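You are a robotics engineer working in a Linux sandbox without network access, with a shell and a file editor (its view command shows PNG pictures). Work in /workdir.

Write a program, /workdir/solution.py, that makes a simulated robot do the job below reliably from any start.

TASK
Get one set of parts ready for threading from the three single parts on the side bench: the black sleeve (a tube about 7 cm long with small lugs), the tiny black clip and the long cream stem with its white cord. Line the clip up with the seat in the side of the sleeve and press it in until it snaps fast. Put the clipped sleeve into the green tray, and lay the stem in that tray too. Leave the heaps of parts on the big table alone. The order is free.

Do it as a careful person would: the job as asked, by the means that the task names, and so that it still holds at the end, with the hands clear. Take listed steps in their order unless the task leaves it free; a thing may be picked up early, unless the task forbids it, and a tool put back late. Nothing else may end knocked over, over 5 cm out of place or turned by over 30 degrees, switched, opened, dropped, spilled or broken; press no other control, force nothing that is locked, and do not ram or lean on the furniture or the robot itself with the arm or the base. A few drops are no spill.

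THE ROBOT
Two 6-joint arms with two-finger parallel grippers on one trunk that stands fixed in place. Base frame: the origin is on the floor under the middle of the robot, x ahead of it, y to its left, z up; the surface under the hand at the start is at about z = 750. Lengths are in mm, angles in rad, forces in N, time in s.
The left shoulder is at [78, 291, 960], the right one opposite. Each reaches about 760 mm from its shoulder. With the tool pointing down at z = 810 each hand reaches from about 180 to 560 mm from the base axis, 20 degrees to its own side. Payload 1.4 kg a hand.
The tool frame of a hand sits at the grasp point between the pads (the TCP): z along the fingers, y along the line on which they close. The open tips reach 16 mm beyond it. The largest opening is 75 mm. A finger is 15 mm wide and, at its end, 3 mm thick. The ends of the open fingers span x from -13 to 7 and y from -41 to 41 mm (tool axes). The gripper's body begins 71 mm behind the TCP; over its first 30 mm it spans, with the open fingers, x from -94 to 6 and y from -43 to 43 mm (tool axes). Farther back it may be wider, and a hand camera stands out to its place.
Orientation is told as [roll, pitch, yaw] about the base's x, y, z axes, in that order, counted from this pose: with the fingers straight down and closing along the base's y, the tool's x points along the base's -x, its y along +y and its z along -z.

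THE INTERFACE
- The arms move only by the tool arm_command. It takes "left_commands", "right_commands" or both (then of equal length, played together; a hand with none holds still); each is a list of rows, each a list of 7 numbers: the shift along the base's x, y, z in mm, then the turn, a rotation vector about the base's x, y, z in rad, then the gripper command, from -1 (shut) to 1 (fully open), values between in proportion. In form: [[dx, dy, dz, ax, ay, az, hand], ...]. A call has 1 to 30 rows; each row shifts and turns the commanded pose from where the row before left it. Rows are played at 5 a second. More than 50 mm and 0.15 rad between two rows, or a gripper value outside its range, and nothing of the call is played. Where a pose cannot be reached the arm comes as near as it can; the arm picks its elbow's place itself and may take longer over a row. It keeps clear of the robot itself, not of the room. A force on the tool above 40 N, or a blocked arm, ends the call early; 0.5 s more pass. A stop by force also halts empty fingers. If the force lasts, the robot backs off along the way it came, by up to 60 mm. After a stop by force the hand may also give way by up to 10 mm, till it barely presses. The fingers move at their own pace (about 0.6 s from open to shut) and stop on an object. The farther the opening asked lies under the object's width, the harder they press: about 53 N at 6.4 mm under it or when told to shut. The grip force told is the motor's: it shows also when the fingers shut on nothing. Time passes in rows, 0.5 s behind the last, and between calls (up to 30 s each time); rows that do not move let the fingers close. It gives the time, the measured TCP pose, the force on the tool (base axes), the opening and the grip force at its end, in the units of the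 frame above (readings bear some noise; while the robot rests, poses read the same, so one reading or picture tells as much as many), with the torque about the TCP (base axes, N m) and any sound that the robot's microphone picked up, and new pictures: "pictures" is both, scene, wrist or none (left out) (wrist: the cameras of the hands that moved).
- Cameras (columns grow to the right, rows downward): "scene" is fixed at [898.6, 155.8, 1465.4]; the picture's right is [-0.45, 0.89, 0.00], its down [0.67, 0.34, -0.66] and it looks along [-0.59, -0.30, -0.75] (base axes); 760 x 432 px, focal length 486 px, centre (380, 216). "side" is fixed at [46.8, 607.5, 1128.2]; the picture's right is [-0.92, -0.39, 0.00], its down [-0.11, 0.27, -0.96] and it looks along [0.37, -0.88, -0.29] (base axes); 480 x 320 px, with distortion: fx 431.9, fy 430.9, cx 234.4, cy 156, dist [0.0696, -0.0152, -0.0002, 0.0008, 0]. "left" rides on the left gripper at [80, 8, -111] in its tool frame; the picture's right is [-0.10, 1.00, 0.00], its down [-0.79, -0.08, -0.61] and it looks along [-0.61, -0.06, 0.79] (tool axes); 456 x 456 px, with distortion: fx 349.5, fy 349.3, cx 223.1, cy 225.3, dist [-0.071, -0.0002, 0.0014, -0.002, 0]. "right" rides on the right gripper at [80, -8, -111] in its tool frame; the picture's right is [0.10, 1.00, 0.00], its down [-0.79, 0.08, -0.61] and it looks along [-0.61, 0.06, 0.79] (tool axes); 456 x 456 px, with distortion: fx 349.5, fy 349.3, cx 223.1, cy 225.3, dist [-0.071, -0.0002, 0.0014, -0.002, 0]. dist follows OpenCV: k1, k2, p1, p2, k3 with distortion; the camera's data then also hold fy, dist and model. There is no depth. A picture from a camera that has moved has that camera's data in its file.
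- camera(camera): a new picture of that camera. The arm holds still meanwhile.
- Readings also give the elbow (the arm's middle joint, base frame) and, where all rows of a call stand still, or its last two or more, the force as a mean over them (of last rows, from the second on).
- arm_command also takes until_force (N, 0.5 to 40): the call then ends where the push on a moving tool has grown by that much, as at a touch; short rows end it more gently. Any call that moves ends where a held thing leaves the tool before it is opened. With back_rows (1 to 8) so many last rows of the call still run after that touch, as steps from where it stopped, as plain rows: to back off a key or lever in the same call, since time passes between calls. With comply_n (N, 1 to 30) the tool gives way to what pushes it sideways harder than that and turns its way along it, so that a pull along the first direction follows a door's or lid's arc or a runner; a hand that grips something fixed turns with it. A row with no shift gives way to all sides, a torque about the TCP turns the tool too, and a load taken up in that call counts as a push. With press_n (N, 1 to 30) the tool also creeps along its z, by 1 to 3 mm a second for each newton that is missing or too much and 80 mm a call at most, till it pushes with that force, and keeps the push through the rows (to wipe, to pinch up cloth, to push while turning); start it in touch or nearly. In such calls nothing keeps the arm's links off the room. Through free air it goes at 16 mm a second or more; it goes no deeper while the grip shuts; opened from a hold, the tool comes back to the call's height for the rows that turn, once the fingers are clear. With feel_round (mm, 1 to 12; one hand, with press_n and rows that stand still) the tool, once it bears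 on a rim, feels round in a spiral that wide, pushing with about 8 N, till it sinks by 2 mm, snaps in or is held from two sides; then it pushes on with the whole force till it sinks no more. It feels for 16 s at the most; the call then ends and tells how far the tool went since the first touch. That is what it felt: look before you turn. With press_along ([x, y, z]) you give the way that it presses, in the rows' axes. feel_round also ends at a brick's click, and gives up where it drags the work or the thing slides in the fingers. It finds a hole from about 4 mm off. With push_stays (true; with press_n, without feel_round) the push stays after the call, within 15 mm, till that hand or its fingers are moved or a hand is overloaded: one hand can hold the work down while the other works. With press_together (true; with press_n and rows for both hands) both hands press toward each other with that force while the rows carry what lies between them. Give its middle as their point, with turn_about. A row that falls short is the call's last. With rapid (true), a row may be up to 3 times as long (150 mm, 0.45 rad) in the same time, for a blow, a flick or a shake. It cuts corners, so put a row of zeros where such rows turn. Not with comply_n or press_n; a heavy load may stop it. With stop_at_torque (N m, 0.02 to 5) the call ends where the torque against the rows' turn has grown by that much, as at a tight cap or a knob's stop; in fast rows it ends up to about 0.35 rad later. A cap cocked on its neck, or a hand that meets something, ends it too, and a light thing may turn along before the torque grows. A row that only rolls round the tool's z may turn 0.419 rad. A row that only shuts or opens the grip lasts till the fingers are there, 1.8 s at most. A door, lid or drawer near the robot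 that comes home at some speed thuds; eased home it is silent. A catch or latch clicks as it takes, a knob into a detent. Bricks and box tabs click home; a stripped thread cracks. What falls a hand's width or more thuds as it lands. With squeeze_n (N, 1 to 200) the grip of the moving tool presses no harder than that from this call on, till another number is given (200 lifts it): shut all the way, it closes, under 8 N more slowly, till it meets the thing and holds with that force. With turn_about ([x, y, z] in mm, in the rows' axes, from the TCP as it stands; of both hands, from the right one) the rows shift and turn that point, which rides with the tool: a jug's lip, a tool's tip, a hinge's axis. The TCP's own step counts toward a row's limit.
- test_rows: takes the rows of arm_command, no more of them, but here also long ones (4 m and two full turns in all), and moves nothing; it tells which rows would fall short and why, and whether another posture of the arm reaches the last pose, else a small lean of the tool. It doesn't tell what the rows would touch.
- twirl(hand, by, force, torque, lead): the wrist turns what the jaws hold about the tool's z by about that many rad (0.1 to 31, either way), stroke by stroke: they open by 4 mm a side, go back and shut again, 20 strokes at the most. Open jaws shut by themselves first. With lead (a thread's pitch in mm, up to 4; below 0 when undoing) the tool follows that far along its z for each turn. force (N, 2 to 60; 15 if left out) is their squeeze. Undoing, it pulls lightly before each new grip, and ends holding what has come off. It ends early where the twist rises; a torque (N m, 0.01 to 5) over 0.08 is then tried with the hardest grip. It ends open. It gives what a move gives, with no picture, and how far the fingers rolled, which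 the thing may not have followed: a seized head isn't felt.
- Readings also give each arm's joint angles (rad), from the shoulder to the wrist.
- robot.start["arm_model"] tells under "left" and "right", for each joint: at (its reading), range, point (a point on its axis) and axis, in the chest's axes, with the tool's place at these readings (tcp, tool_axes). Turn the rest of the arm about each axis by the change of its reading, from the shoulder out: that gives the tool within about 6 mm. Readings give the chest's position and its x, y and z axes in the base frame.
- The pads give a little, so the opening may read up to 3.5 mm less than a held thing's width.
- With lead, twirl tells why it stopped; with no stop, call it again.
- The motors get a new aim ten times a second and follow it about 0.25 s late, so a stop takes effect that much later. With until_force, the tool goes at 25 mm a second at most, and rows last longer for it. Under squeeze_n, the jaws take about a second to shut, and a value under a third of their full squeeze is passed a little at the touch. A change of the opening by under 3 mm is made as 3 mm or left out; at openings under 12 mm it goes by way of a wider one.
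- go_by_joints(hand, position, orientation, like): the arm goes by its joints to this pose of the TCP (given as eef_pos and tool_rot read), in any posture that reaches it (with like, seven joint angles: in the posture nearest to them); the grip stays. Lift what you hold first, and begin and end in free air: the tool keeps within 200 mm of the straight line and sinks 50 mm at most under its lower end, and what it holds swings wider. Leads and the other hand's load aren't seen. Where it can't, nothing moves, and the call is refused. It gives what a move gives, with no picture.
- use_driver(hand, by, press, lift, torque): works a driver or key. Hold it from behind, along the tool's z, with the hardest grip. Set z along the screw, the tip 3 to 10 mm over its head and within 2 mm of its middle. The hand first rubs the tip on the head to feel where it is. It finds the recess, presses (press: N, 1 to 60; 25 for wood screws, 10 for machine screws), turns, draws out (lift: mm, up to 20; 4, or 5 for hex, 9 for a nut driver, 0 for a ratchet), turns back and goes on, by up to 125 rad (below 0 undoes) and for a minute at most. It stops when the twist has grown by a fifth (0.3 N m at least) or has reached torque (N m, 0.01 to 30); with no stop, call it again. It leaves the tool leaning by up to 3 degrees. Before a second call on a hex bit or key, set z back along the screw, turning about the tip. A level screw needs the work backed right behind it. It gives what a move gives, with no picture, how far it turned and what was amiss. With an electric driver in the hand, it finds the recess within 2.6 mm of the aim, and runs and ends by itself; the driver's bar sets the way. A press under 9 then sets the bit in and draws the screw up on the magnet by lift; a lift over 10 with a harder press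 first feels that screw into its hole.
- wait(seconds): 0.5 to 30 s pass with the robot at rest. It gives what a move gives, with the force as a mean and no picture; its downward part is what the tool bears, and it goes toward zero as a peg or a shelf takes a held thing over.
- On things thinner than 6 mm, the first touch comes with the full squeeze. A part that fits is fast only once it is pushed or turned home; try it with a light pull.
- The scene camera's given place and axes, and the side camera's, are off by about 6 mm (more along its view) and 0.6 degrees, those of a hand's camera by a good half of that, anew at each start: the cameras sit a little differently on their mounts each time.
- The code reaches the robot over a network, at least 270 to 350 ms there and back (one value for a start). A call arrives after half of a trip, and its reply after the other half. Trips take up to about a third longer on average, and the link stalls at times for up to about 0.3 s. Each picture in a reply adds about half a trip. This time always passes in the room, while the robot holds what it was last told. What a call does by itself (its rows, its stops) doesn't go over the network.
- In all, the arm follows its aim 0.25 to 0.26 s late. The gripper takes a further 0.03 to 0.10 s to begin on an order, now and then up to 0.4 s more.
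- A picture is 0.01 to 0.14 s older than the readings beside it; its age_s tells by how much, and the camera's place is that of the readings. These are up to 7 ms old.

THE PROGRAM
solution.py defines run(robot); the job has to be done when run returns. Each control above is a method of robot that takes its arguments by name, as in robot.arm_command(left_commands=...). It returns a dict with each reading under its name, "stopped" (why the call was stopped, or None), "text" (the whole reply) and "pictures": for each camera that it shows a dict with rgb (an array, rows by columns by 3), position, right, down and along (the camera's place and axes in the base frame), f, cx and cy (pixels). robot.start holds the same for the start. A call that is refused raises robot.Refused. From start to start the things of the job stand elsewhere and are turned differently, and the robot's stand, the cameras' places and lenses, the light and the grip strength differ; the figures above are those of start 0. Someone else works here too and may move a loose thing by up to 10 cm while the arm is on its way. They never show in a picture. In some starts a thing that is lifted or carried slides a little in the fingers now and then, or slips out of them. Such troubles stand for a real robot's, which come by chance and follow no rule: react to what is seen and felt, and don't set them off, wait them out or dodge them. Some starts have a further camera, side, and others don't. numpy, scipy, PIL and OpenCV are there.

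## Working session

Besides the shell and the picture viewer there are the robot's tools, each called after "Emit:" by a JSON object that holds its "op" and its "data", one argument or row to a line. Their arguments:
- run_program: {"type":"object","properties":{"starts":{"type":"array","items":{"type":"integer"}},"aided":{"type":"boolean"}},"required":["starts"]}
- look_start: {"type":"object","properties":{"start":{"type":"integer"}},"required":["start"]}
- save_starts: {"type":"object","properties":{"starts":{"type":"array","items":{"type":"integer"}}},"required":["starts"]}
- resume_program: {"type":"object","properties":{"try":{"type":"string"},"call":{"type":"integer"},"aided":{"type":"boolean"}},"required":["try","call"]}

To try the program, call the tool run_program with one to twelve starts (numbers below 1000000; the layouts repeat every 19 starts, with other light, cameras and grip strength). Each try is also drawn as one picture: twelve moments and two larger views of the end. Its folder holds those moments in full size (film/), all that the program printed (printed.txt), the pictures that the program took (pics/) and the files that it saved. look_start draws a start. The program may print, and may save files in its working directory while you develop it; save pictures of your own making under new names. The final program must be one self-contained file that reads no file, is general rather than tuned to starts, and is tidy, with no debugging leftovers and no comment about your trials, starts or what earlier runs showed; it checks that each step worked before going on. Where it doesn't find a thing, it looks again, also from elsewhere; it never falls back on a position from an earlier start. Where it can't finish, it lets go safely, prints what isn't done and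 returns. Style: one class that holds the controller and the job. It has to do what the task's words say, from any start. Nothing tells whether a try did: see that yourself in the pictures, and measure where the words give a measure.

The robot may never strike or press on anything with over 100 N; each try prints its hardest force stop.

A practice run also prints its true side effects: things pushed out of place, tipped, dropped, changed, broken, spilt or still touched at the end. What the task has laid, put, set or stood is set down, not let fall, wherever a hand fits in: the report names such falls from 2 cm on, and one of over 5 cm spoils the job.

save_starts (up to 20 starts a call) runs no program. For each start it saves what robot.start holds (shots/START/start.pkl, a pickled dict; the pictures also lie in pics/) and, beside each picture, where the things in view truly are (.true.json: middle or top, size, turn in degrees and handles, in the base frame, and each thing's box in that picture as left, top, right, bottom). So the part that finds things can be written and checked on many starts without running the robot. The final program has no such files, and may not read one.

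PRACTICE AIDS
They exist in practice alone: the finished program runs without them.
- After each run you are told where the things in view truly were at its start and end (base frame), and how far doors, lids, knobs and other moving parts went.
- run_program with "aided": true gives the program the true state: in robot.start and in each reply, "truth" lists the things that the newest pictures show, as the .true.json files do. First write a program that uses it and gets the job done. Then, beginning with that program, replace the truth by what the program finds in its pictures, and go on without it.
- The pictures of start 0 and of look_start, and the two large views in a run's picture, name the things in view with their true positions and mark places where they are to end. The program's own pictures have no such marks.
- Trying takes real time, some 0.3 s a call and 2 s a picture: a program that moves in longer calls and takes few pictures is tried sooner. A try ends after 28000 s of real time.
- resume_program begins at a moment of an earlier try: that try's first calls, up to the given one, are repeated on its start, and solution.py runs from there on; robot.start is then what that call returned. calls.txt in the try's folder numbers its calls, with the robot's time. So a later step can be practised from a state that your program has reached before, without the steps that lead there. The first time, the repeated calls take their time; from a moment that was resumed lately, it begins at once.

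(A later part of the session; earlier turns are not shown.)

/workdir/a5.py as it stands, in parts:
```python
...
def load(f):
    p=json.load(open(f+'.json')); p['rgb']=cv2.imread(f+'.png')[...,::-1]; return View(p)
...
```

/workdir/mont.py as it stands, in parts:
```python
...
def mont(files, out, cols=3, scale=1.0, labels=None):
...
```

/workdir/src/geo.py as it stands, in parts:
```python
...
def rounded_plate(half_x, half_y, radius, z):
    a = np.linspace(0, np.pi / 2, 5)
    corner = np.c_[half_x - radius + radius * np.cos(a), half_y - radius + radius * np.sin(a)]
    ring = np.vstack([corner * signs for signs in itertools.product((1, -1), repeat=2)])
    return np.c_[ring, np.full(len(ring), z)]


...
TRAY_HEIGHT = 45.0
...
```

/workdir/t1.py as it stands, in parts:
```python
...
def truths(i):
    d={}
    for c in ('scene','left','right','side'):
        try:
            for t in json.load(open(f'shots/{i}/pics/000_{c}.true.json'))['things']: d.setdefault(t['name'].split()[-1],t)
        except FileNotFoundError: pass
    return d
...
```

```bash
cd /workdir && cat src/geo.py src/see.py
```

```text
"""Snap the clip into the sleeve, then lay the sleeve and the stem in the green tray.

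Lengths are in mm, angles in rad. The pose of a thing is [x, y, z, roll, pitch, yaw] in the base
frame; its shape is a list of convex parts, each given by its corner points.
"""
import itertools
from types import SimpleNamespace

import cv2
import numpy as np
from scipy.ndimage import map_coordinates
from scipy.spatial.transform import Rotation

TABLE = 750.0
UP = np.array([0.0, 0.0, 1.0])
FINGERS_DOWN = np.diag([-1.0, 1.0, -1.0])
HANDS = ("left", "right")
JOINTS = [0, 1, 3, 4, 5, 6]                      # the readings that belong to real joints
STIFFNESS = np.array([80e3, 80e3, 80e3, 10e3, 10e3, 10e3])    # N mm / rad
FULL_GAP = 75.0
TIP = np.array([1.4, 0.0, 16.0])                 # middle of the fingers' ends, tool frame


# ---------------------------------------------------------------- geometry

def turn(vector):
    return Rotation.from_rotvec(vector).as_matrix()


def turn_between(start, end):
    return Rotation.from_matrix(end @ start.T).as_rotvec()


def heading(yaw):
    return np.array([np.cos(yaw), np.sin(yaw), 0.0])


def wrap(angle, period=2 * np.pi):
    return (angle + period / 2) % period - period / 2


def attitude(yaw, lean=(0, 0, 0)):
    """Tool axes: fingers down, turned by yaw, then leaned by a rotation vector."""
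    return turn(lean) @ turn(yaw * UP) @ FINGERS_DOWN


def yaw_and_lean(axes):
    """The inverse of attitude."""
    axis = np.cross(UP, -axes[:, 2])
    lean = axis / np.sinc(np.arccos(np.clip(-axes[2, 2], -1, 1)) / np.pi)
    level = turn(-lean) @ axes
    return np.arctan2(-level[1, 0], -level[0, 0]), lean


def axes_of(pose):
    return Rotation.from_euler("xyz", pose[3:]).as_matrix()


def placed(parts, pose):
    axes = axes_of(pose)
    return [part @ axes.T + pose[:3] for part in parts]


def local(points, pose):
    return (points - pose[:3]) @ axes_of(pose)


def box(xs, ys, zs):
    return np.array(list(itertools.product(xs, ys, zs)), float)


def tube(*rings):
    """A body round the x axis, from its (x, radius) rings."""
    a = np.linspace(0, 2 * np.pi, 36, endpoint=False)
    return np.vstack([np.c_[np.full(len(a), x), r * np.cos(a), r * np.sin(a)] for x, r in rings])


def rounded_plate(half_x, half_y, radius, z):
    a = np.linspace(0, np.pi / 2, 5)
    corner = np.c_[half_x - radius + radius * np.cos(a), half_y - radius + radius * np.sin(a)]
    ring = np.vstack([corner * signs for signs in itertools.product((1, -1), repeat=2)])
    return np.c_[ring, np.full(len(ring), z)]


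def fingertips(gap):
    """The last 20 mm of both fingers, tool frame."""
    return [np.vstack([box((6.6, -3.85), (s * gap / 2, s * (gap / 2 + 2.8)), (16,)),
                       box((6.6, -24.9), (s * gap / 2, s * (gap / 2 + 6.3)), (-4,))]) for s in (-1, 1)]


def finger_roots(gap):
    """The rest of both fingers and the gripper's body, tool frame."""
    roots = [np.vstack([box((6.6, -25), (s * gap / 2, s * (gap / 2 + 6.3)), (-4,)),
                        box((6.6, -80), (s * gap / 2, s * (gap / 2 + 34)), (-60,))]) for s in (-1, 1)]
    return roots + [box((10, -94), (-75, 75), (-56, -75))]


# ---------------------------------------------------------------- the things

SLEEVE = ([tube((-34, 8.4), (-6.65, 8.4)), tube((-6.65, 7.5), (15.2, 7.5)), tube((15.2, 7.5), (34, 7.7))]
          + [tube((x - 0.8, 8.8), (x + 0.8, 8.8)) for x in (10.6, 15.2)]
          + [box((x - 0.8, x + 0.8), (-11.1, 11.1), (-2.2, 2.2)) for x in (-8.4, 10.6, 15.2)]
          + [box((-4, 8.1), (-4.2, 4.2), (0, 8.1))])
SLEEVE_RADIUS = 8.4
SEAT = np.array([1.5, 0.0, 8.1])                 # middle of the seat's rim, on the sleeve
CLIP = [box((-6, 6), (-4, 4), (-2.5, 2.5))]
CLIP_HEIGHT = 5.0
TRAY_HALF = np.array([170.0, 100.0])
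TRAY_HEIGHT = 45.0
TRAY = [np.vstack([rounded_plate(170, 100, 20, TRAY_HEIGHT), rounded_plate(162, 92, 16, 0)])]
STEM_LENGTH = 225.0                              # from the head's end to the end of the white tip


# ---------------------------------------------------------------- pictures

def make_view(picture):
    """A picture with its camera model and the colour measures that tell the things apart."""
    u, _, vt = np.linalg.svd(np.array([picture["right"], picture["down"], picture["along"]], float).T)
    matrix = np.array([[picture["f"], 0, picture["cx"]],
                       [0, picture.get("fy", picture["f"]), picture["cy"]], [0, 0, 1]], float)
    rgb = cv2.GaussianBlur(np.asarray(picture["rgb"], np.float32), (0, 0), 0.6)
    r, g, b = np.log(cv2.GaussianBlur(rgb, (0, 0), 0.8) + 8).transpose(2, 0, 1)
    return SimpleNamespace(
        eye=np.array(picture["position"], float), axes=u @ vt, matrix=matrix,
        lens=np.array(picture.get("dist", [0] * 5), float), size=np.array(rgb.shape[1::-1]), hidden=[],
        rgb=rgb, warm=rgb @ np.float32([1, 0.2, -0.35]), orange=rgb @ np.float32([1, 0, -0.8]),
        yellow=2 * g - r - b, green=(g - r > 0.06) & (g - b > 0.1),
        wood=(r - g > 0.12) & (g - b > 0.08))


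def project(view, points):
    q = (np.atleast_2d(points) - view.eye) @ view.axes
    x, y = (q[:, :2] / np.maximum(q[:, 2:], 5)).T.clip(-1.5, 1.5)
    k1, k2, p1, p2, k3 = view.lens
    r = x * x + y * y
    bent = np.c_[x * k + 2 * p1 * x * y + p2 * (r + 2 * x * x), y * k + p1 * (r + 2 * y * y) + 2 * p2 * x * y]
    return bent * np.diag(view.matrix)[:2] + view.matrix[:2, 2]


def on_plane(view, pixels, z):
    flat = cv2.undistortPoints(np.array(pixels, float).reshape(-1, 1, 2), view.matrix, view.lens)[:, 0]
    rays = np.c_[flat, np.ones(len(flat))] @ view.axes.T
    return view.eye + rays * ((z - view.eye[2]) / np.minimum(rays[:, 2:], -1e-3))


def silhouette(view, parts):
    mask = np.zeros(view.size[::-1], np.uint8)
    for part in parts:
        cv2.fillConvexPoly(mask, cv2.convexHull(project(view, part).round().astype(np.int32)), 1)
    return mask


def disc(diameter):
    return cv2.getStructuringElement(cv2.MORPH_ELLIPSE, (int(diameter) | 1,) * 2)


def grown(mask, pixels):
    return cv2.dilate(mask.astype(np.uint8), disc(2 * pixels + 1)) > 0


def pixels_per_mm(view):
    return view.matrix[0, 0] / max(view.eye[2] - TABLE, 100)


def patches(view, mask, z):
    """The mask's connected patches that have wood round them, measured on a level plane."""
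    count, labels, stats, _ = cv2.connectedComponentsWithStats(mask.astype(np.uint8))
    for k in range(1, count):
        if stats[k, cv2.CC_STAT_AREA] < 5:
            continue
        left, top, width, height = stats[k, :4]
        window = np.s_[max(top - 8, 0):top + height + 8, max(left - 8, 0):left + width + 8]
        own = labels[window] == k
        ring = grown(own, 6) & ~grown(own, 3)
        if view.wood[window][ring].mean() < 0.55:
            continue
        rows, columns = np.nonzero(labels == k)
        points = on_plane(view, np.c_[columns, rows], z)
        spread, directions = np.linalg.eigh(np.cov(points[:, :2].T))
        yield SimpleNamespace(
            points=points, middle=points.mean(0), yaw=np.arctan2(directions[1, 1], directions[0, 1]),
            length=np.sqrt(12 * spread[1]), width=np.sqrt(12 * max(spread[0], 0)), pixels=(rows, columns))


def find_black_parts(view):
    """Poses at which the picture may show the sleeve and the clip, the likeliest first."""
    shade = view.orange / np.maximum(
        cv2.morphologyEx(view.orange, cv2.MORPH_CLOSE, disc(34 * pixels_per_mm(view))), 10)
    mask = (shade < 0.45) & ~grown(silhouette(view, view.hidden) | view.green, 2)
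    found = {"sleeve": [], "clip": []}
    for patch in patches(view, mask, TABLE + 5):
        for name, length, width, z in (("sleeve", 72, 20, SLEEVE_RADIUS), ("clip", 12, 8.5, CLIP_HEIGHT / 2)):
            misfit = (np.hypot(np.log(patch.length / length), 0.7 * np.log((patch.width + 1) / (width + 1)))
                      + 0.5 * shade[patch.pixels].min())
            if misfit < (0.45 if name == "sleeve" else 0.8):
                middle = on_plane(view, project(view, patch.middle), TABLE + z)[0]
                found[name].append((misfit, np.r_[middle, 0, 0, patch.yaw]))
    return {name: [pose for _, pose in sorted(hits, key=lambda hit: hit[0])] for name, hits in found.items()}


def find_stems(view):
    """The two ends of each straight cream-coloured stretch in the picture, the longest first."""
    scale = pixels_per_mm(view)
    yellow = cv2.GaussianBlur(view.yellow, (0, 0), max(0.5, scale))
    excess = cv2.morphologyEx(yellow, cv2.MORPH_TOPHAT, disc(22 * scale))
    mask = (excess > 0.085) & ~grown(silhouette(view, view.hidden) | view.green, 3)
    stems = []
    for patch in patches(view, mask, TABLE + 4):
        if 40 < patch.length < 260 and patch.width < min(18, patch.length / 4):
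            along = (patch.points - patch.middle) @ heading(patch.yaw)
            stems.append(patch.middle + np.outer([along.min(), along.max()], heading(patch.yaw)))
    return sorted(stems, key=lambda ends: -np.linalg.norm(ends[1] - ends[0]))


def find_tray(view):
    """The pose of the tray, if the picture shows most of it."""
    mask = cv2.morphologyEx(view.green.astype(np.uint8), cv2.MORPH_OPEN, disc(5))
    count, labels, stats, _ = cv2.connectedComponentsWithStats(mask)
    for k in 1 + np.argsort(-stats[1:, cv2.CC_STAT_AREA])[:3]:
        rows, columns = np.nonzero(labels == k)
        points = on_plane(view, np.c_[columns, rows], TABLE + 0.8 * TRAY_HEIGHT)[:, :2]
        middle, (a, b), degrees = cv2.minAreaRect(points.astype(np.float32))
        if not (250 < max(a, b) < 420 and 120 < min(a, b) < 280):
            continue
        guess = np.r_[middle, TABLE + 2, 0, 0, np.radians(degrees + (90 if b > a else 0))]
        pose, score = fit_tray(view, guess, 25)
        if score > 0.3:
            return pose
    return None


def fit_tray(view, guess, reach):
    image = 200 - 160 * cv2.GaussianBlur(view.green.astype(np.float32), (0, 0), 1.0)
    return fit_outline(view, image, lambda pose: placed(TRAY, pose), guess, (30, 30, 3, 0, 0, 0.1),
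                       reach, step=4)


def outside(polygon, pixels):
    """How far each pixel lies outside a convex polygon."""
    edges = np.roll(polygon, -1, 0) - polygon
    normals = np.c_[edges[:, 1], -edges[:, 0]] / np.maximum(np.hypot(*edges.T), 1e-9)[:, None]
    return (pixels @ normals.T - (normals * polygon).sum(1)).max(1)


def outline(view, parts, step):
    """Visible samples of the parts' common outline: two corner numbers, a blend and the normal."""
    pixels = [project(view, part) for part in parts]
    hulls = [cv2.convexHull(p.astype(np.float32), returnPoints=False)[:, 0] for p in pixels]
    polygons = [p[hull] for p, hull in zip(pixels, hulls)]
    covers = [cv2.convexHull(project(view, part).astype(np.float32))[:, 0] for part in view.hidden]
    samples, first = [], 0
    for polygon, hull, part in zip(polygons, hulls, parts):
        edges = np.roll(polygon, -1, 0) - polygon
        lengths = np.hypot(*edges.T)
        marks = np.r_[0, np.cumsum(lengths)]
        arc = np.arange(step / 2, marks[-1], step)
        i = np.searchsorted(marks, arc) - 1
        blend = (arc - marks[i]) / lengths[i]
        at = polygon[i] + edges[i] * blend[:, None]
        normals = np.c_[edges[i, 1], -edges[i, 0]] / lengths[i, None]
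        seen = ((at > 4) & (at < view.size - 5)).all(1)
        for other in polygons:
            if other is not polygon:
                seen &= (outside(other, at) > 0) & (outside(other, at + 2 * normals) > 0.5)
        for cover in covers:
            seen &= (outside(cover, at) > 2.5) & (outside(cover, at + 3 * normals) > 2.5)
        samples.append(np.c_[first + hull[i], first + np.roll(hull, -1)[i], blend, normals][seen])
        first += len(part)
    samples = np.vstack(samples)
    return samples[:, 0].astype(int), samples[:, 1].astype(int), samples[:, 2:3], samples[:, 3:]


def nearest_edges(image, at, normals, reach):
    """Distance along each normal to the best dark-to-bright edge, and that edge's strength."""
    steps = np.arange(-reach - 1, reach + 1.01, 0.5)
    profile = 0
    for side in (-0.7, 0, 0.7):
        p = (at + side * normals[:, ::-1] * (-1, 1))[:, None] + steps[:, None] * normals[:, None]
        profile = profile + map_coordinates(image, [p[..., 1], p[..., 0]], order=1, mode="nearest") / 3
    slope, steps = profile[:, 2:] - profile[:, :-2], steps[1:-1]
    merit = slope / np.sqrt(np.maximum(profile[:, 1:-1], 0) + 40) * np.exp(-0.3 * (steps / reach) ** 2)
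    i = np.argmax(merit[:, 1:-1], 1) + 1
    before, peak, after = (slope[np.arange(len(at)), i + k] for k in (-1, 0, 1))
    between = 0.5 * (before - after) / np.minimum(before - 2 * peak + after, -1e-6)
    return steps[i] + 0.5 * between.clip(-1, 1), peak


def fit_outline(view, image, shape, guess, spread, reach, step=1.5, keep=None):
    """Fit the parameters of shape to a dark figure's edges; gives them and the share that fits.

    spread is how far each parameter may be off the guess, reach how many pixels the outline may be.
    """
    guess, spread = np.array(guess, float), np.array(spread, float)
    free, x = np.nonzero(spread)[0], guess.copy()
    for radius in [r for r in (40, 25, 16, 12, 8, 5, 3, 2, 2) if r <= reach]:
        a, b, blend, normals = outline(view, shape(x), step)

        def pixels(values):
            corners = np.vstack(shape(values))
            return project(view, corners[a] * (1 - blend) + corners[b] * blend)

        if len(a) and keep:
            kept = keep(pixels(x))
            a, b, blend, normals = a[kept], b[kept], blend[kept], normals[kept]
        if len(a) < 8:
            return guess, 0.0
        at = pixels(x)
        gaps, strength = nearest_edges(image, at, normals, radius)
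        trust = ((strength - 2) / 8).clip(0, 1)
        slopes = np.array([((pixels(x + 1e-3 * np.diag(spread)[j]) - at) * normals).sum(1) * 1e3 for j in free]).T
        move = np.zeros(len(free))
        for softness in (radius, radius / 2, radius / 3, max(radius / 5, 0.5), max(radius / 5, 0.5)):
            weight = 1.5 * trust / (1 + ((gaps - slopes @ move) / softness) ** 2) ** 2
            move = np.linalg.solve(slopes.T @ (slopes * weight[:, None]) + np.eye(len(free)),
                                   slopes.T @ (weight * gaps) - (x - guess)[free] / spread[free])
        x[free] += move * spread[free]
    return x, float(np.mean((abs(gaps - slopes @ move) < 1) * trust))
```

```bash
cd /workdir && cat lib0.py mod0.py st0.py
```

```text
import numpy as np, cv2, pickle, time
from scipy.spatial.transform import Rotation as Rot
R0=np.diag([-1.,1.,-1.])
def rpy2R(r): return Rot.from_euler('xyz',r).as_matrix()@R0
def R2rpy(R): return Rot.from_matrix(R@R0).as_euler('xyz')
class X:
    def __init__(s,robot):
        s.r=robot; s.last=robot.start; s.log=[]
        s.cmd={h:[np.array(s.last[h+'_eef_pos'],float),rpy2R(s.last[h+'_tool_rot'])] for h in('left','right')}
        s.g={'left':1.,'right':1.}
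        s.rec('start',s.last)
    def rec(s,tag,o):
        s.last=o
        s.log.append((tag,{k:v for k,v in o.items() if k!='arm_model'},{h:[a.copy() for a in v] for h,v in s.cmd.items()}))
    def save(s):
        pickle.dump(s.log,open('log.pkl','wb'))
    def pose(s,h): return np.array(s.last[h+'_eef_pos'],float),rpy2R(s.last[h+'_tool_rot'])
    def go(s,h,p=None,R=None,g=None,step=30,rest=0,tag='',pictures='none',**kw):
        p0,Ra=s.cmd[h]
        p=p0 if p is None else np.array(p,float); R=Ra if R is None else R
        if g is not None: s.g[h]=g
        d=p-p0; w=Rot.from_matrix(R@Ra.T).as_rotvec()
        n=max(1,int(np.ceil(max(np.linalg.norm(d)/step,np.linalg.norm(w)/0.13))))
        rows=[[*(d/n),*(w/n),s.g[h]]]*n+[[0]*6+[s.g[h]]]*rest
        rows=[[float(x) for x in r] for r in rows]
        while rows:
            a,rows=rows[:30],rows[30:]
            k=dict(kw)
            if not rows and pictures!='none': k['pictures']=pictures
            o=s.r.arm_command(**{h+'_commands':a},**k)
            if o['stopped']: break
        s.cmd[h]=[p,R]
        s.rec(tag,o)
        q,Q=s.pose(h)
        print(tag,h,'t',o['clock'],'cmd',p.round(1),'err',(q-p).round(1),'rerr',np.degrees(Rot.from_matrix(Q@R.T).as_rotvec()).round(1),'F',o[h+'_force'],'gap',o[h+'_finger_gap'],o[h+'_finger_force'],o['stopped'] or '')
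        return o
    def cam(s,c,tag=''):
        o=s.r.camera(camera=c); s.log.append((tag,o,None)); return o
class Arm:
    def __init__(s,m,chest):
        k=[0,1,3,4,5,6]
        s.at=np.array(m['at'])[k]; s.pt=np.array(m['point'])[k]+chest; s.ax=np.array(m['axis'])[k]; s.ax/=np.linalg.norm(s.ax,axis=1)[:,None]
        s.rng=np.array(m['range'])[k]
        s.p=np.array(m['tcp'])+chest
        u,_,v=np.linalg.svd(np.array(m['tool_axes']).T); s.R=u@v
    def fk(s,q,jac=False):
        R=np.eye(3); t=np.zeros(3); A=[];P=[]
        for i in range(6):
            A.append(R@s.ax[i]); P.append(R@s.pt[i]+t)
            Q=Rot.from_rotvec(s.ax[i]*(q[i]-s.at[i])).as_matrix()
            t=R@(s.pt[i]-Q@s.pt[i])+t; R=R@Q
        p=R@s.p+t
        if not jac: return p,R@s.R
        J=np.array([np.r_[np.cross(a,p-o),a] for a,o in zip(A,P)]).T
        return p,R@s.R,J
    def ik(s,p,R,q):
        q=np.array(q,float)
        for _ in range(30):
            a,B,J=s.fk(q,True)
            e=np.r_[p-a,Rot.from_matrix(R@B.T).as_rotvec()]
            d=np.linalg.solve(J,e); q+=d*min(1,0.3/max(1e-9,abs(d).max()))
            if abs(d).max()<1e-7: break
        return q
def joints(o,h): return np.array(o[h+'_joint angles'])[[0,1,3,4,5,6]]
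class View:
    def __init__(s,p):
        s.rgb=p.get('rgb'); s.c=np.array(p['position'],float)
        u,_,v=np.linalg.svd(np.array([p['right'],p['down'],p['along']],float).T); s.R=u@v
        s.K=np.array([[p['f'],0,p['cx']],[0,p.get('fy',p['f']),p['cy']],[0,0,1.]]); s.D=np.array(p.get('dist',[0]*5),float)
    def proj(s,P):
        Q=(np.atleast_2d(np.array(P,float))-s.c)@s.R
        return cv2.projectPoints(Q,np.zeros(3),np.zeros(3),s.K,s.D)[0][:,0]
    def rays(s,uv):
        n=cv2.undistortPoints(np.array(uv,float).reshape(-1,1,2),s.K,s.D)[:,0]
        return np.c_[n,np.ones(len(n))]@s.R.T
    def plane(s,uv,z):
        r=s.rays(uv); return s.c+r*((z-s.c[2])/r[:,2])[:,None]
class T(X):
    def rel(s,h,d=(0,0,0),w=(0,0,0),g=None,step=30,rest=0,tag='',pictures='none',quiet=False,n=None,**kw):
        if g is not None: s.g[h]=g
        d=np.array(d,float); w=np.array(w,float)
        n=n or max(1,int(np.ceil(max(np.linalg.norm(d)/step,np.linalg.norm(w)/0.13))))
        rows=[[*(d/n),*(w/n),s.g[h]]]*n+[[0]*6+[s.g[h]]]*rest
        rows=[[float(x) for x in r] for r in rows]
        while rows:
            a,rows=rows[:30],rows[30:]
            k=dict(kw)
            if not rows and pictures!='none': k['pictures']=pictures
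            o=s.r.arm_command(**{h+'_commands':a},**k)
            if o['stopped']: break
        s.rec(tag,o)
        if not quiet: s.show(h,tag)
        return o
    def show(s,h,tag=''):
        o=s.last
        ex=[l for l in o['text'].split('\n') if not l.startswith(('left_','right_','chest','clock','left joints','right joints'))]
        print(tag,h[0],o['clock'],o[h+'_eef_pos'],np.degrees(o[h+'_tool_rot']).round(1),'F',o[h+'_force'],'gap',o[h+'_finger_gap'],o[h+'_finger_force'],*ex)
    def to(s,h,p,R=None,tol=1.5,tries=4,tag='',pic=False,**kw):
        R=s.pose(h)[1] if R is None else R
        for i in range(tries):
            a,B=s.pose(h); d=np.array(p)-a; w=Rot.from_matrix(R@B.T).as_rotvec()
            if i and np.linalg.norm(d)<tol and np.linalg.norm(w)<0.02: break
            s.rel(h,d,w,quiet=True,tag=tag,**kw)
        if tag or 'reach' in s.last['text'] or s.last['stopped']: s.show(h,tag)
        if pic: return s.pic(h,tag)
    def pic(s,h,tag):
        o=s.rel(h,quiet=True,tag=tag,pictures='wrist'); p=o['pictures'][h]
        cv2.imwrite(tag+'.png',p['rgb'][...,::-1]); return View(p)
    def snap(s,c,tag):
        p=s.cam(c,tag)['pictures'][c]; cv2.imwrite(tag+'.png',p['rgb'][...,::-1]); return View(p)
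    def truth(s,n):
        for t in s.last.get('truth',[]):
            if n in t['name']: return {k:t[k] for k in ('centre','yaw','tilt','foot_top_z')}
np.set_printoptions(linewidth=200,suppress=True,precision=2)
def sleeve(d=(8.4,7.5,-6.65,10.6,15.2,-8.4,8.8,11.1,2.2,0.8,7.7,8.1,-4.0,8.1)):
    r1,r2,x1,xa,xb,xc,rr,ly,lz,lw,r3,rail,s0,s1=d
    P=[tube(-34,x1,r1),tube(x1,xb,r2),tube(xb,34,r2,r3),tube(xa-lw,xa+lw,rr),tube(xb-lw,xb+lw,rr)]
    P+=[box(x-lw,x+lw,-ly,ly,-lz,lz) for x in(xa,xb,xc)]+[box(s0,s1,-4.2,4.2,0,rail)]
    return P
SLEEVE=sleeve(); CLIP=[box(-6,6,-4,4,-2.5,2.5)]
def fingers(gap,d=(2.76,6.28,6.6,-3.85,1.05,0.06)):
    t0,t1,xn,xf,sl,dg=d; out=[]
    for s in(-1,1):
        g=gap/2+dg
        out.append(np.array([[x,s*(g+t),z] for z,th,xs in((16,t0,(xn,xf)),(-4,t1,(xn,xf-20*sl))) for x in xs for t in(0,th)]))
    return out
def bigfingers(gap):
    return [np.array([[x,s*(gap/2+t),z] for z,th,xs in((-4,6.3,(6.6,-25)),(-60,32,(6.6,-70))) for x in xs for t in(0,th)]) for s in(-1,1)]
def toolview(v,o,h):
    import copy
    p=np.array(o[h+'_eef_pos']); R=rpy2R(o[h+'_tool_rot']); w=copy.copy(v); w.c=R.T@(v.c-p); w.R=R.T@v.R; w.gap=o[h+'_finger_gap']; return w
def dark_center(v,area=(800,1e9),near=None):
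    m=(warm(v)<50).astype(np.uint8)
    n,l,s,c=cv2.connectedComponentsWithStats(cv2.morphologyEx(m,cv2.MORPH_CLOSE,np.ones((3,3))))
    k=min(range(1,n),key=lambda k: np.hypot(*(c[k]-near)) if area[0]<s[k,4]<area[1] else 1e9); return c[k]
def tipskip(k,q,n): return q[:,1]>q[:,1].min()+38
def calib(x,h,v):
    w=toolview(v,x.last,h)
    y,sd,sc,info=fit([w],lambda y,k:[p+y for p in fingers(w.gap)],np.zeros(3),[3,3,3],(16,12,8,5,3,2),skip=tipskip)
    print('finger off',y,sd,sc); return y
def hidden(x,h,off):
    p,R=x.pose(h); g=x.last[h+'_finger_gap']
    return [(f+off)@R.T+p for f in fingers(g)+bigfingers(g)]
def see(x,h,v,parts,y0,sig,off,tag,reaches=(12,8,5,3,2,2),more=()):
    H=hidden(x,h,off)+list(more)
    y,sd,sc,info=fit([v],lambda y,k:posed(parts,y),y0,sig,reaches,hide=lambda y,k:H)
    print(tag,y[:3],np.degrees(y[3:]),sd[:3],np.degrees(sd[3:]),round(sc,2)); cv2.imwrite('fit_'+tag+'.png',draw(v,info[0]))
    return y
def rowsto(x,h,seq,tag='',pictures='none',**kw):
    rows=[]; p0=np.zeros(3)
    for p in seq:
        d=np.round(p-p0,1); rows.append([*map(float,d),0,0,0,x.g[h]]); p0=p0+d
    o=x.r.arm_command(**{h+'_commands':rows},pictures=pictures,**kw); x.rec(tag,o); return o
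def stroke(x,h,d,tag='',pic=True):
    p=x.pose(h)[0]; r=p[:2]-[60,300 if h=='left' else -300]; r/=np.linalg.norm(r); t=np.array([-r[1],r[0],0]); z=np.array([0,0,1.]); d=np.array(d,float)
    a=d+25*z+8*t; b=d+25*z
    o=rowsto(x,h,[25*z,a,a,b,b]+list(np.linspace(b,d,11)[1:]),tag,'wrist' if pic else 'none')
    if pic: return View(o['pictures'][h])
```

```bash
cd /workdir && cat e12.py e16.py e18.py t1.py mont.py; cat shots/0/pics/*scene*.true.json | head -80
```

```text
def pick(x,h,lift=0):
    v=x.to(h,[335,70,800],rpy2R([0,0,0]),pic=True,tag='a')
    off=calib(x,h,v)
    y=np.array([330,70,752.5,0,0,0]); y[:3]=v.plane([dark_center(v,(100,3000),v.proj(y[:3])[0])],752.5)[0]
    y=see(x,h,v,CLIP,y,[8,8,0,.0,.0,.1],off,'a')
    R=rpy2R([0,0,y[5]]); tip=off+[1.4,0,16]
    v=x.to(h,y[:3]+[0,0,4]-R@tip,R,g=-0.45,pic=True,tag='b')
    y=see(x,h,v,CLIP,y,[8,8,0,.0,.0,.1],off,'b')
    x.to(h,y[:3]+[0,0,1]-R@tip,R,tag='c',tol=0.7)
    x.rel(h,[0,0,-7],tag='dn')
    z0=x.pose(h)[0][2]
    while x.pose(h)[0][2]<z0+lift-0.3: x.rel(h,[0,0,1.0],quiet=True)
    v=x.pic(h,'d')
    y=see(x,h,v,CLIP,y,[8,8,0,.0,.0,.1],off,'d')
    p,R=x.pose(h); print('tip',p+R@tip,'z0',z0,p[2]); yc=y[:3]
    x.rel(h,g=-1,rest=5,squeeze_n=20,tag='shut'); x.pic(h,'e')
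    p,R=x.pose(h); print(x.truth('clip'))
    v=x.to(h,p+[0,0,35],tag='f',pic=True); print(x.truth('clip'))
    w=toolview(v,x.last,h); H=[f+off for f in fingers(w.gap)+bigfingers(w.gap)]
    c=np.r_[R.T@(yc-p),0,0,0]; c[1]=off[1]; print('in hand',c[:3]-off)
    c,sd,sc,info=fit([w],lambda y,k:posed(CLIP,y)+H[:2],c,[3,1,0,0,0,0],(5,3,2),skip=tipskip); print('in hand',c[:3]-off,sd,sc)
    cv2.imwrite('fit_f.png',draw(w,info[0]))
    return off,c[:3]
def over(x,h,off,c,yaw,dx=0,dy=0):
    x.to(h,[320,20,800],rpy2R([0,0,yaw/2]),tries=1)
    v=x.to(h,np.array([294,-32,805])+15*np.array([np.cos(yaw),np.sin(yaw),0]),rpy2R([0,0,yaw]),pic=True,tag='g')
    y=np.array([294,-32,758.4,0,0,np.radians(-41)])
    y=see(x,h,v,SLEEVE,y,[8,8,3,.05,.05,.1],off,'g',(20,15,10,8,5,3,2,2))
    for i,hh in enumerate((8,4,4)):
        Rs=Rot.from_euler('xyz',y[3:]).as_matrix(); seat=y[:3]+Rs@[2+dx,dy,8.1]
        R=rpy2R([0,0,y[5]+np.pi*round((yaw-y[5])/np.pi)])
        v=x.to(h,seat+[0,0,hh+2.5]-R@c,R,pic=True,tag=f'h{i}',tol=0.6)
        y=see(x,h,v,SLEEVE,y,[8,8,3,.05,.05,.1],off,f'h{i}',(6,4,3,2,2))
        p,R=x.pose(h); Rs=Rot.from_euler('xyz',y[3:]).as_matrix(); print('clip in sleeve',Rs.T@(p+R@c-y[:3]),x.truth('clip'))
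    return y
def run(robot):
    x=T(robot); h='right'
    x.to('left',[250,420,980],rpy2R([0,0,0]),tries=1)
    off,c=pick(x,h,2.6)
    y=over(x,h,off,c,np.radians(-39))
    x.save()
def run(robot):
    x=T(robot); h='right'; x.g[h]=-1
    off=np.array([-2.08,-3.77,1.68]); c=off+[-0.57,0,16.23]
    y=np.array([295.4,-37,754.5,*np.radians([-1.4,.7,-42])])
    d=np.zeros(3)
    for i in range(12):
        v=stroke(x,h,d,f's{i}')
        y=see(x,h,v,SLEEVE,y,[8,8,3,.05,.05,.1],off,f's{i}',(6,4,3,2,2))
        p,R=x.pose(h); Rs=Rot.from_euler('xyz',y[3:]).as_matrix(); e=Rs.T@(p+R@c-y[:3])-[2,0,10.6]
        print('   err',e,x.last[h+'_eef_pos'],x.last[h+'_force'],x.truth('clip'),x.truth('sleeve')['centre'])
        if i>2 and abs(e[:2]).max()<0.6 and e[2]<0.5: break
        d=-Rs@np.r_[e[:2]*(1 if i<2 else 0.6),e[2]+(1.5 if i>=2 else -1.5) if e[2]>0.5 or i<2 else 0]
    for i in range(12):
        o=x.rel(h,[0,0,-4],tag='dn',pictures='wrist'); c=x.truth('clip');s=x.truth('sleeve'); print('   ',c['centre'],c['yaw'],c['foot_top_z'],s['centre'],s['tilt'])
        if 'snap' in o['text']: break
    x.to(h,x.pose(h)[0]+[0,0,20],pic=True,tag='j',step=5);print('   ',x.truth('clip'),x.truth('sleeve'))
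    x.save()
def tr(x):
    c=x.truth('clip');s=x.truth('sleeve'); print('   ',c['centre'],c['yaw'],c['tilt'],c['foot_top_z'],s['centre'],s['yaw'],s['tilt'])
def run(robot):
    x=T(robot); h='right'; x.g[h]=-1
    for i in range(6):
        o=x.rel(h,[0,0,-4],tag='dn',pictures='wrist'); tr(x)
        if 'snap' in o['text']: break
    x.rel(h,[0,0,24],step=6,tag='unload',pictures='wrist'); tr(x)
    x.rel(h,g=-0.1,rest=2,tag='open',pictures='wrist'); tr(x)
    x.rel(h,[0,0,30],tag='up',pictures='wrist'); tr(x)
    P=np.array([297.4,-32,781.5])
    for i in range(4):
        stroke(x,h,P-x.pose(h)[0],pic=False); x.show(h)
    x.rel(h,g=-1,rest=5,tag='shut',pictures='wrist'); tr(x)
    for i in range(3):
        x.rel(h,[0,0,12],tag='up',pictures='wrist'); tr(x)
    x.save()
import pickle,json,sys,time
exec(open('src/geo.py').read()+open('src/see.py').read())
np.set_printoptions(linewidth=220,suppress=True,precision=0)
def truths(i):
    d={}
    for c in ('scene','left','right','side'):
        try:
            for t in json.load(open(f'shots/{i}/pics/000_{c}.true.json'))['things']: d.setdefault(t['name'].split()[-1],t)
        except FileNotFoundError: pass
    return d
if __name__=='__main__':
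  for i in map(int,sys.argv[2:]):
    s=pickle.load(open(f'shots/{i}/start.pkl','rb')); T=truths(i)
    for c in sys.argv[1].split(','):
        t0=time.time(); v=make_view(s['pictures'][c])
        if c!='scene':
            p=np.array(s[c+'_eef_pos']); R=Rotation.from_euler('xyz',s[c+'_tool_rot']).as_matrix()@FINGERS_DOWN
            v.hidden=[f@R.T+p for f in fingertips(75)+finger_roots(75)]
        b=find_black_parts(v); st=find_stems(v); tr=find_tray(v)
        out=f'{i} {c} {time.time()-t0:.1f}s'
        for n in b: out+=f' {n} '+' '.join(str(p[:2]-T[n]['centre'][:2]) for p in b[n][:3])
        head=np.array(T['stem']['centre'])-101*heading(np.radians(T['stem']['yaw']))
        out+=' stem '+' '.join(f"{min(((e-head)[:2] for e in s_),key=np.linalg.norm)} L{np.linalg.norm(s_[1]-s_[0]):.0f} y{np.degrees(wrap(np.arctan2(*(s_[1]-s_[0])[1::-1])-np.radians(T['stem']['yaw']),np.pi)):.0f}" for s_ in st[:3])
        if tr is not None: out+=f" tray {tr[:3]-np.r_[T['tray']['centre'][:2],750]} {np.degrees(wrap(tr[5]-np.radians(T['tray']['yaw']+90),np.pi)):.1f}"
        print(out)
import cv2, numpy as np, sys
def mont(files, out, cols=3, scale=1.0, labels=None):
    ims=[cv2.imread(f) if isinstance(f,str) else f for f in files]
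    ims=[cv2.resize(i,None,fx=scale,fy=scale,interpolation=cv2.INTER_CUBIC if scale>1 else cv2.INTER_AREA) for i in ims]
    h=max(i.shape[0] for i in ims); w=max(i.shape[1] for i in ims)
    rows=(len(ims)+cols-1)//cols
    M=np.zeros((rows*h,cols*w,3),np.uint8)
    for k,i in enumerate(ims):
        i=i.copy()
        if labels: cv2.putText(i,str(labels[k]),(3,14),0,0.5,(0,255,255),1)
        M[(k//cols)*h:(k//cols)*h+i.shape[0],(k%cols)*w:(k%cols)*w+i.shape[1]]=i
    cv2.imwrite(out,M)
def crop(f,cx,cy,w,h,s=6,gam=0.5):
    i=cv2.imread(f) if isinstance(f,str) else f
    i=cv2.copyMakeBorder(i,300,300,300,300,cv2.BORDER_CONSTANT)
    cx=int(round(cx))+300;cy=int(round(cy))+300
    c=i[cy-h//2:cy+h//2,cx-w//2:cx+w//2]
    c=(255*(c/255.)**gam).astype(np.uint8)
    return cv2.resize(c,None,fx=s,fy=s,interpolation=cv2.INTER_CUBIC)
{"time_s": 0.0, "things": [{"name": "spare black sleeve", "centre": [294.0, -32.0, 758.0], "size": [68.0, 23.0, 17.0], "yaw": -39.0, "tilt": 0, "foot_top_z": [750.0, 767.0], "box": [418, 205, 453, 224]}, {"name": "green tray", "centre": [575.0, -173.0, 776.0], "size": [200.0, 340.0, 45.0], "yaw": 2.0, "tilt": 1, "foot_top_z": [750.0, 803.0], "box": [168, 210, 411, 390]}, {"name": "spare stem", "centre": [439.0, -74.0, 754.0], "size": [203.0, 12.0, 8.0], "yaw": 10.0, "tilt": 90, "foot_top_z": [747.0, 762.0], "box": [381, 219, 399, 261]}, {"name": "loose clip", "centre": [330.0, 70.0, 752.0], "size": [12.0, 8.0, 5.0], "yaw": 180.0, "tilt": 0, "foot_top_z": [750.0, 755.0]}, {"name": "stem's tied cord", "centre": [339.0, -191.0, 752.0], "corners": [[339.0, -92.0, 756.0], [311.0, -109.0, 754.0], [402.0, -289.0, 751.0], [402.0, -289.0, 751.0]], "top_z": 756.0, "box": [294, 200, 399, 218]}]}
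```

View /workdir/start0/pics/000_scene.png

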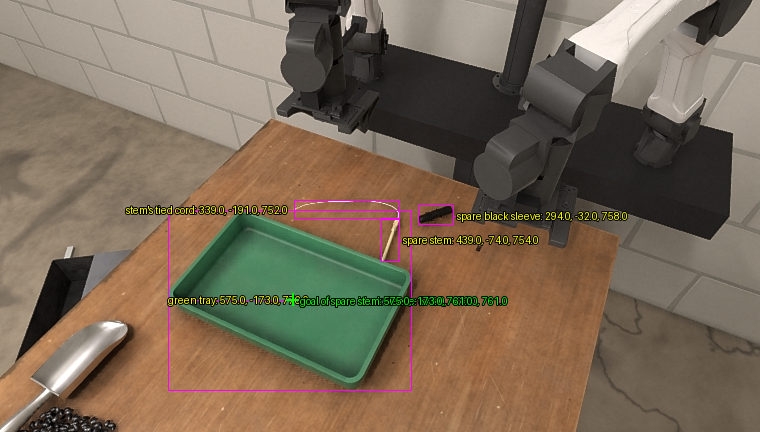

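```bash
cd /workdir && cat > t4.py <<'E'
import json
from t1 import *
for i in range(19):
    T=truths(i)
    s=pickle.load(open(f'shots/{i}/start.pkl','rb'))
    f=lambda n:(f"{n} {T[n]['centre'][0]:.0f},{T[n]['centre'][1]:.0f} y{T[n].get('yaw',0):.0f}" if n in T else n+' -')
    print(i,f('clip'),'|',f('sleeve'),'|',f('stem'),'|',f('tray'),'| cord',np.array(T['cord']['corners'])[[0,1,2],:2].astype(int).tolist(),[k for k in T if k not in('clip','sleeve','stem','tray','cord')], list(s['pictures']))
E
python3 t4.py
python3 - <<'E'
from mont import *
mont([f'shots/{i}/pics/000_scene.png' for i in (1,2,5,7,9,16)],'v/m.png',2,0.85,[1,2,5,7,9,16])
E
```

```text
0 clip 330,70 y180 | sleeve 294,-32 y-39 | stem 439,-74 y10 | tray 575,-173 y2 | cord [[339, -92], [311, -109], [402, -289]] [] ['scene', 'right', 'left', 'side']
1 clip 280,70 y180 | sleeve 269,5 y11 | stem 389,-74 y10 | tray 525,-173 y2 | cord [[289, -92], [261, -109], [352, -289]] [] ['scene', 'right', 'left', 'side']
2 clip 280,120 y180 | sleeve 418,144 y-70 | stem 389,-24 y10 | tray 525,-123 y2 | cord [[289, -42], [261, -59], [352, -239]] [] ['scene', 'right', 'left', 'side']
3 clip 280,120 y180 | sleeve 334,154 y30 | stem 389,-24 y10 | tray 525,-123 y2 | cord [[289, -42], [261, -59], [352, -239]] [] ['scene', 'right', 'left', 'side']
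4 clip 330,120 y180 | sleeve 432,133 y14 | stem 439,-24 y10 | tray 575,-123 y2 | cord [[339, -42], [311, -59], [402, -239]] [] ['scene', 'right', 'left', 'side']
5 clip 280,70 y180 | sleeve 394,142 y-62 | stem 389,-74 y10 | tray 525,-173 y2 | cord [[289, -92], [261, -109], [352, -289]] [] ['scene', 'right', 'left', 'side']
6 clip 280,70 y180 | sleeve 256,-53 y83 | stem 383,-76 y7 | tray 520,-176 y3 | cord [[282, -88], [167, -206], [200, -209]] [] ['scene', 'right', 'left', 'side']
7 clip 380,-120 y-90 | sleeve 367,-20 y-142 | stem 524,-11 y100 | tray 623,125 y92 | cord [[542, -111], [559, -139], [739, -48]] [] ['scene', 'right', 'left', 'side']
8 clip 330,170 y180 | sleeve 400,204 y168 | stem 439,26 y10 | tray 575,-73 y2 | cord [[339, 8], [311, -9], [402, -189]] [] ['scene', 'right', 'left', 'side']
9 clip 330,20 y180 | sleeve 288,-89 y-64 | stem 439,-124 y10 | tray 575,-223 y2 | cord [[339, -142], [311, -159], [402, -339]] [] ['scene', 'right', 'left', 'side']
10 clip 280,70 y180 | sleeve 265,-5 y52 | stem 389,-74 y10 | tray 525,-173 y2 | cord [[289, -92], [261, -109], [352, -289]] [] ['scene', 'right', 'left', 'side']
11 clip 380,-120 y-90 | sleeve 382,-16 y28 | stem 524,-11 y100 | tray 623,126 y92 | cord [[542, -111], [559, -139], [739, -48]] [] ['scene', 'right', 'left', 'side']
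12 clip 330,170 y180 | sleeve 420,150 y7 | stem 439,26 y10 | tray 575,-73 y2 | cord [[339, 8], [311, -9], [402, -189]] [] ['scene', 'right', 'left', 'side']
13 clip 280,70 y180 | sleeve 384,51 y-85 | stem 389,-74 y10 | tray 525,-173 y2 | cord [[289, -92], [261, -109], [352, -289]] [] ['scene', 'right', 'left', 'side']
14 clip 280,70 y180 | sleeve 332,80 y-102 | stem 389,-74 y10 | tray 525,-173 y2 | cord [[289, -92], [261, -109], [352, -289]] [] ['scene', 'right', 'left', 'side']
15 clip 280,120 y180 | sleeve 439,100 y50 | stem 389,-24 y10 | tray 525,-123 y2 | cord [[289, -42], [261, -59], [352, -239]] [] ['scene', 'right', 'left', 'side']
16 clip 380,-120 y-90 | sleeve 365,0 y-71 | stem 524,-11 y100 | tray 623,125 y92 | cord [[542, -111], [559, -139], [739, -48]] [] ['scene', 'right', 'left', 'side']
17 clip 380,-120 y-90 | sleeve 316,-96 y17 | stem 524,-11 y100 | tray 623,125 y92 | cord [[542, -111], [559, -139], [739, -48]] [] ['scene', 'right', 'left', 'side']
18 clip 280,70 y180 | sleeve 427,92 y-139 | stem 389,-74 y10 | tray 525,-173 y2 | cord [[289, -92], [261, -109], [352, -289]] [] ['scene', 'right', 'left', 'side']
```

View /workdir/v/m.png

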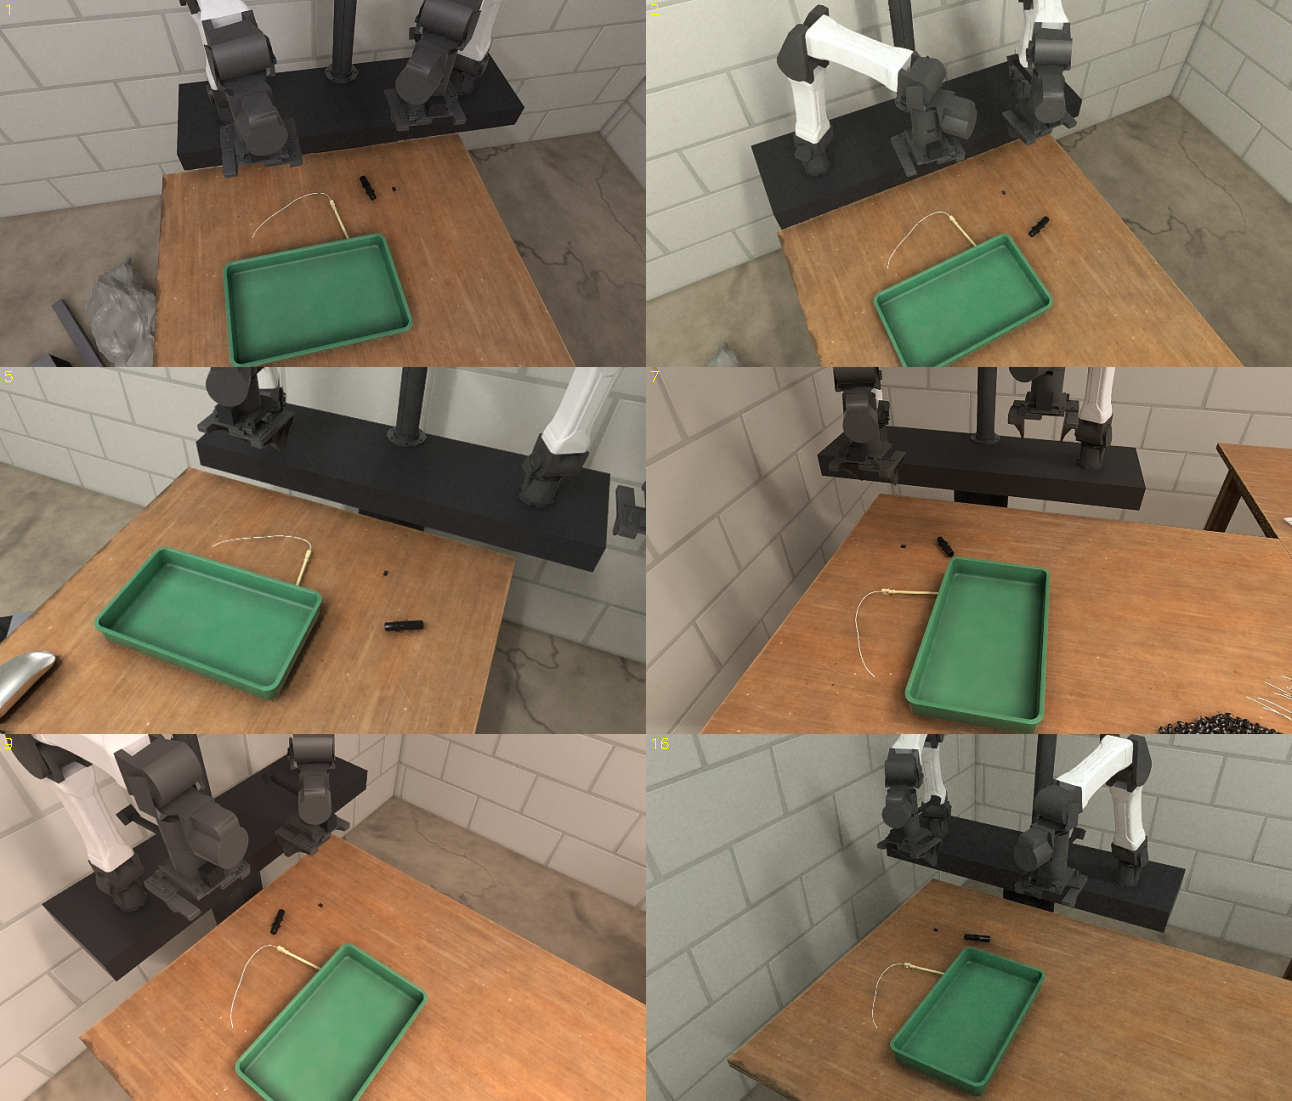

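```bash
cd /workdir && python3 - <<'E'
s=open('src/geo.py').read()
s=s.replace("TRAY = [np.vstack([rounded_plate(170, 100, 20, TRAY_HEIGHT), rounded_plate(162, 92, 16, 0)])]",
"""TRAY = [np.vstack([rounded_plate(174.7, 104.7, 19, z) for z in (42, TRAY_HEIGHT)]),
        np.vstack([rounded_plate(170, 100, 16, 42), rounded_plate(166.5, 96.5, 14.5, 0)])]""")
open('src/geo.py','w').write(s)
s=open('src/see.py').read()
s=s.replace("(shade < 0.45)","(shade < 0.58)").replace("excess > 0.085","excess > 0.07")
open('src/see.py','w').write(s)
E
python3 t1.py scene $(seq 0 18); sed -n 1,40p runs/025*/calls.txt | cut -c1-200 | tail -5; python3 - <<'E'
import pickle
s=pickle.load(open('/workdir/shots/0/start.pkl','rb'))
print(s['text']); print({k:type(v).__name__ for k,v in s.items()}); print(s['arm_model']['right'])
E
```

```text
0 scene 0.1s sleeve [-7.  1.] clip [-6.  1.] [-88.  42.] stem [-12.  -2.] L94 y1 tray [-5.  2.  6.] -0.4
1 scene 0.1s sleeve [ -1. -11.] clip [ -2. -11.] [-130. -315.] stem [ -1. -10.] L98 y0 tray [-0. -8.  4.] -0.0
2 scene 0.0s sleeve [ -3. -12.] clip [-129.  134.] [ -4. -12.] stem [ -5. -14.] L99 y0 tray [  3. -15.  13.] -0.1
3 scene 0.1s sleeve [-6. -5.] [ 403. -472.] clip [-6. -6.] stem [-14. -10.] L79 y3 [-588. -386.] L68 y7 tray [-3. -6.  5.] 0.4
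4 scene 0.1s sleeve [12. -2.] clip [13. -1.] [ -84. -234.] stem [7. 1.] L90 y-1 tray [ 2. -1. -2.] -1.0
5 scene 0.1s sleeve [-3. -9.] clip [ -2. -10.] [ 545. -435.] stem [ -6. -11.] L89 y1 tray [-3. -9.  1.] 0.1
6 scene 0.1s sleeve [-3.  7.] [ 460. -308.] clip [-1.  7.] [ 52. 244.] [  10. -145.] stem [-4.  6.] L94 y-0 tray [-1.  7.  7.] 0.4
7 scene 0.1s sleeve [ 1. -9.] clip [-2. -9.] stem [ -5. -12.] L111 y-2 [-620.  861.] L47 y79 [-494.  860.] L45 y78 tray [-3. -9.  4.] -0.5
8 scene 0.1s sleeve [ 3. -7.] clip [  4. -11.] stem [  2. -17.] L120 y2 [-226. -989.] L96 y52 tray [  3. -18.   3.] -0.3
9 scene 0.1s sleeve [-6.  3.] clip [-5.  4.] [-167. -189.] [-149.  128.] stem [-9.  4.] L106 y-1 tray [-3. -0.  8.] -0.3
10 scene 0.1s sleeve [ 7. -6.] clip [ 7. -7.] stem [-0. -2.] L76 y-2 tray [-5.  1. -4.] -0.0
11 scene 0.1s sleeve [ 2. -1.] [334. 544.] clip [330. 709.] [-204.  306.] [ 1. -1.] stem [1. 0.] L107 y0 [-908.  878.] L47 y79 tray [ 2. -3.  6.] -0.3
12 scene 0.1s sleeve [10.  5.] clip [9. 5.] [-16.  62.] stem [6. 4.] L98 y-1 tray [14.  1. 14.] -0.4
13 scene 0.1s sleeve [-11.   6.] clip [-11.   6.] [-71.  51.] stem [-15.   5.] L97 y-0 tray [-11.   6.   1.] -0.1
14 scene 0.1s sleeve [ 2. 10.] [ 313. -652.] clip [1. 8.] [-154. -117.] [-155.  -17.] stem [1. 6.] L96 y0 tray [9. 7. 8.] 0.3
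15 scene 0.1s sleeve [7. 7.] clip [9. 8.] stem [1. 9.] L77 y-1 tray [1. 7. 1.] -0.8
16 scene 0.1s sleeve [28. 20.] clip [27. 21.] [-219.  856.] stem  tray [14. 13. -1.] -0.3
17 scene 0.1s sleeve [-16.  -3.] clip [-17.  -2.] [ -84. 1048.] [-232.  456.] stem [-14.  -2.] L123 y0 [-447.  601.] L76 y43 tray [-10.  -3.  12.] -0.6
18 scene 0.1s sleeve [6. 5.] clip [ 463. -565.] [7. 4.] stem [7. 4.] L95 y0 tray [7. 6. 4.] -0.1
36 47.1 s arm_command
37 48.2 s arm_command
38 49.4 s arm_command
39 50.5 s arm_command
40 51.8 s arm_command
clock: 0.0
left_eef_pos: [373.1, 122.4, 924.1]
left_tool_rot: [-0.007, 0.002, -0.005]
left_force: [0.0, 0.2, -0.3]
left_moment: [-0.01, -0.02, -0.01]
left_finger_gap: 75.0
left_finger_force: 0.0
left_joint angles: [0.459, 0.506, 0.0, 1.412, 1.223, 1.564, 0.454]
left_elbow: [193.0, 235.0, 1191.0]
right_eef_pos: [342.7, -194.5, 966.2]
right_tool_rot: [0.005, 0.002, 0.0]
right_force: [-0.4, -0.7, 0.0]
right_moment: [0.02, 0.01, 0.01]
right_finger_gap: 75.0
right_finger_force: 0.0
right_joint angles: [0.309, 0.272, 0.0, 1.569, 1.299, 1.566, 0.309]
right_elbow: [147.0, -272.0, 1214.0]
chest position: [-0.1, -0.1, 960.0]
chest axes: [[1.0, 0.0, 0.0], [0.0, 1.0, 0.0], [0.0, 0.0, 1.0]]
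{'stopped': 'NoneType', 'text': 'str', 'clock': 'float', 'left_eef_pos': 'list', 'left_tool_rot': 'list', 'left_force': 'list', 'left_moment': 'list', 'left_finger_gap': 'float', 'left_finger_force': 'float', 'left_joint angles': 'list', 'left_elbow': 'list', 'right_eef_pos': 'list', 'right_tool_rot': 'list', 'right_force': 'list', 'right_moment': 'list', 'right_finger_gap': 'float', 'right_finger_force': 'float', 'right_joint angles': 'list', 'right_elbow': 'list', 'chest position': 'list', 'chest axes': 'list', 'pictures': 'dict', 'arm_model': 'dict'}
{'at': [0.30945, 0.27279, 0.0, 1.56888, 1.29922, 1.56486, 0.30945], 'range': [[-2.58309, 3.01942], [-1.53589, 2.05949], [0.0, 0.0], [0.03491, 3.05433], [-1.53589, 1.53589], [0.03491, 3.10669], [-2.05949, 2.05949]], 'point': [[60.0, -300.0, -40.9], [79.0, -293.9, 0.0], [79.0, -293.9, 0.0], [146.8, -272.2, 254.2], [386.9, -195.5, 246.5], [424.6, -183.4, 172.5], [386.9, -195.3, 137.2]], 'axis': [[0.0, 0.0, 1.0], [-0.3045, 0.9525, 0.0], [0.0, 0.0, 0.0], [-0.3045, 0.9525, 0.0], [-0.3045, 0.9525, 0.0], [-0.9525, -0.3045, -0.0006], [-0.0012, 0.0058, -1.0]], 'slides': [False, False, False, False, False, False, False], 'tcp': [342.8, -194.5, 6.3], 'tool_axes': [[-1.0, 0.0, 0.0012], [0.0, 1.0, 0.0058], [-0.0012, 0.0058, -1.0]]}
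```

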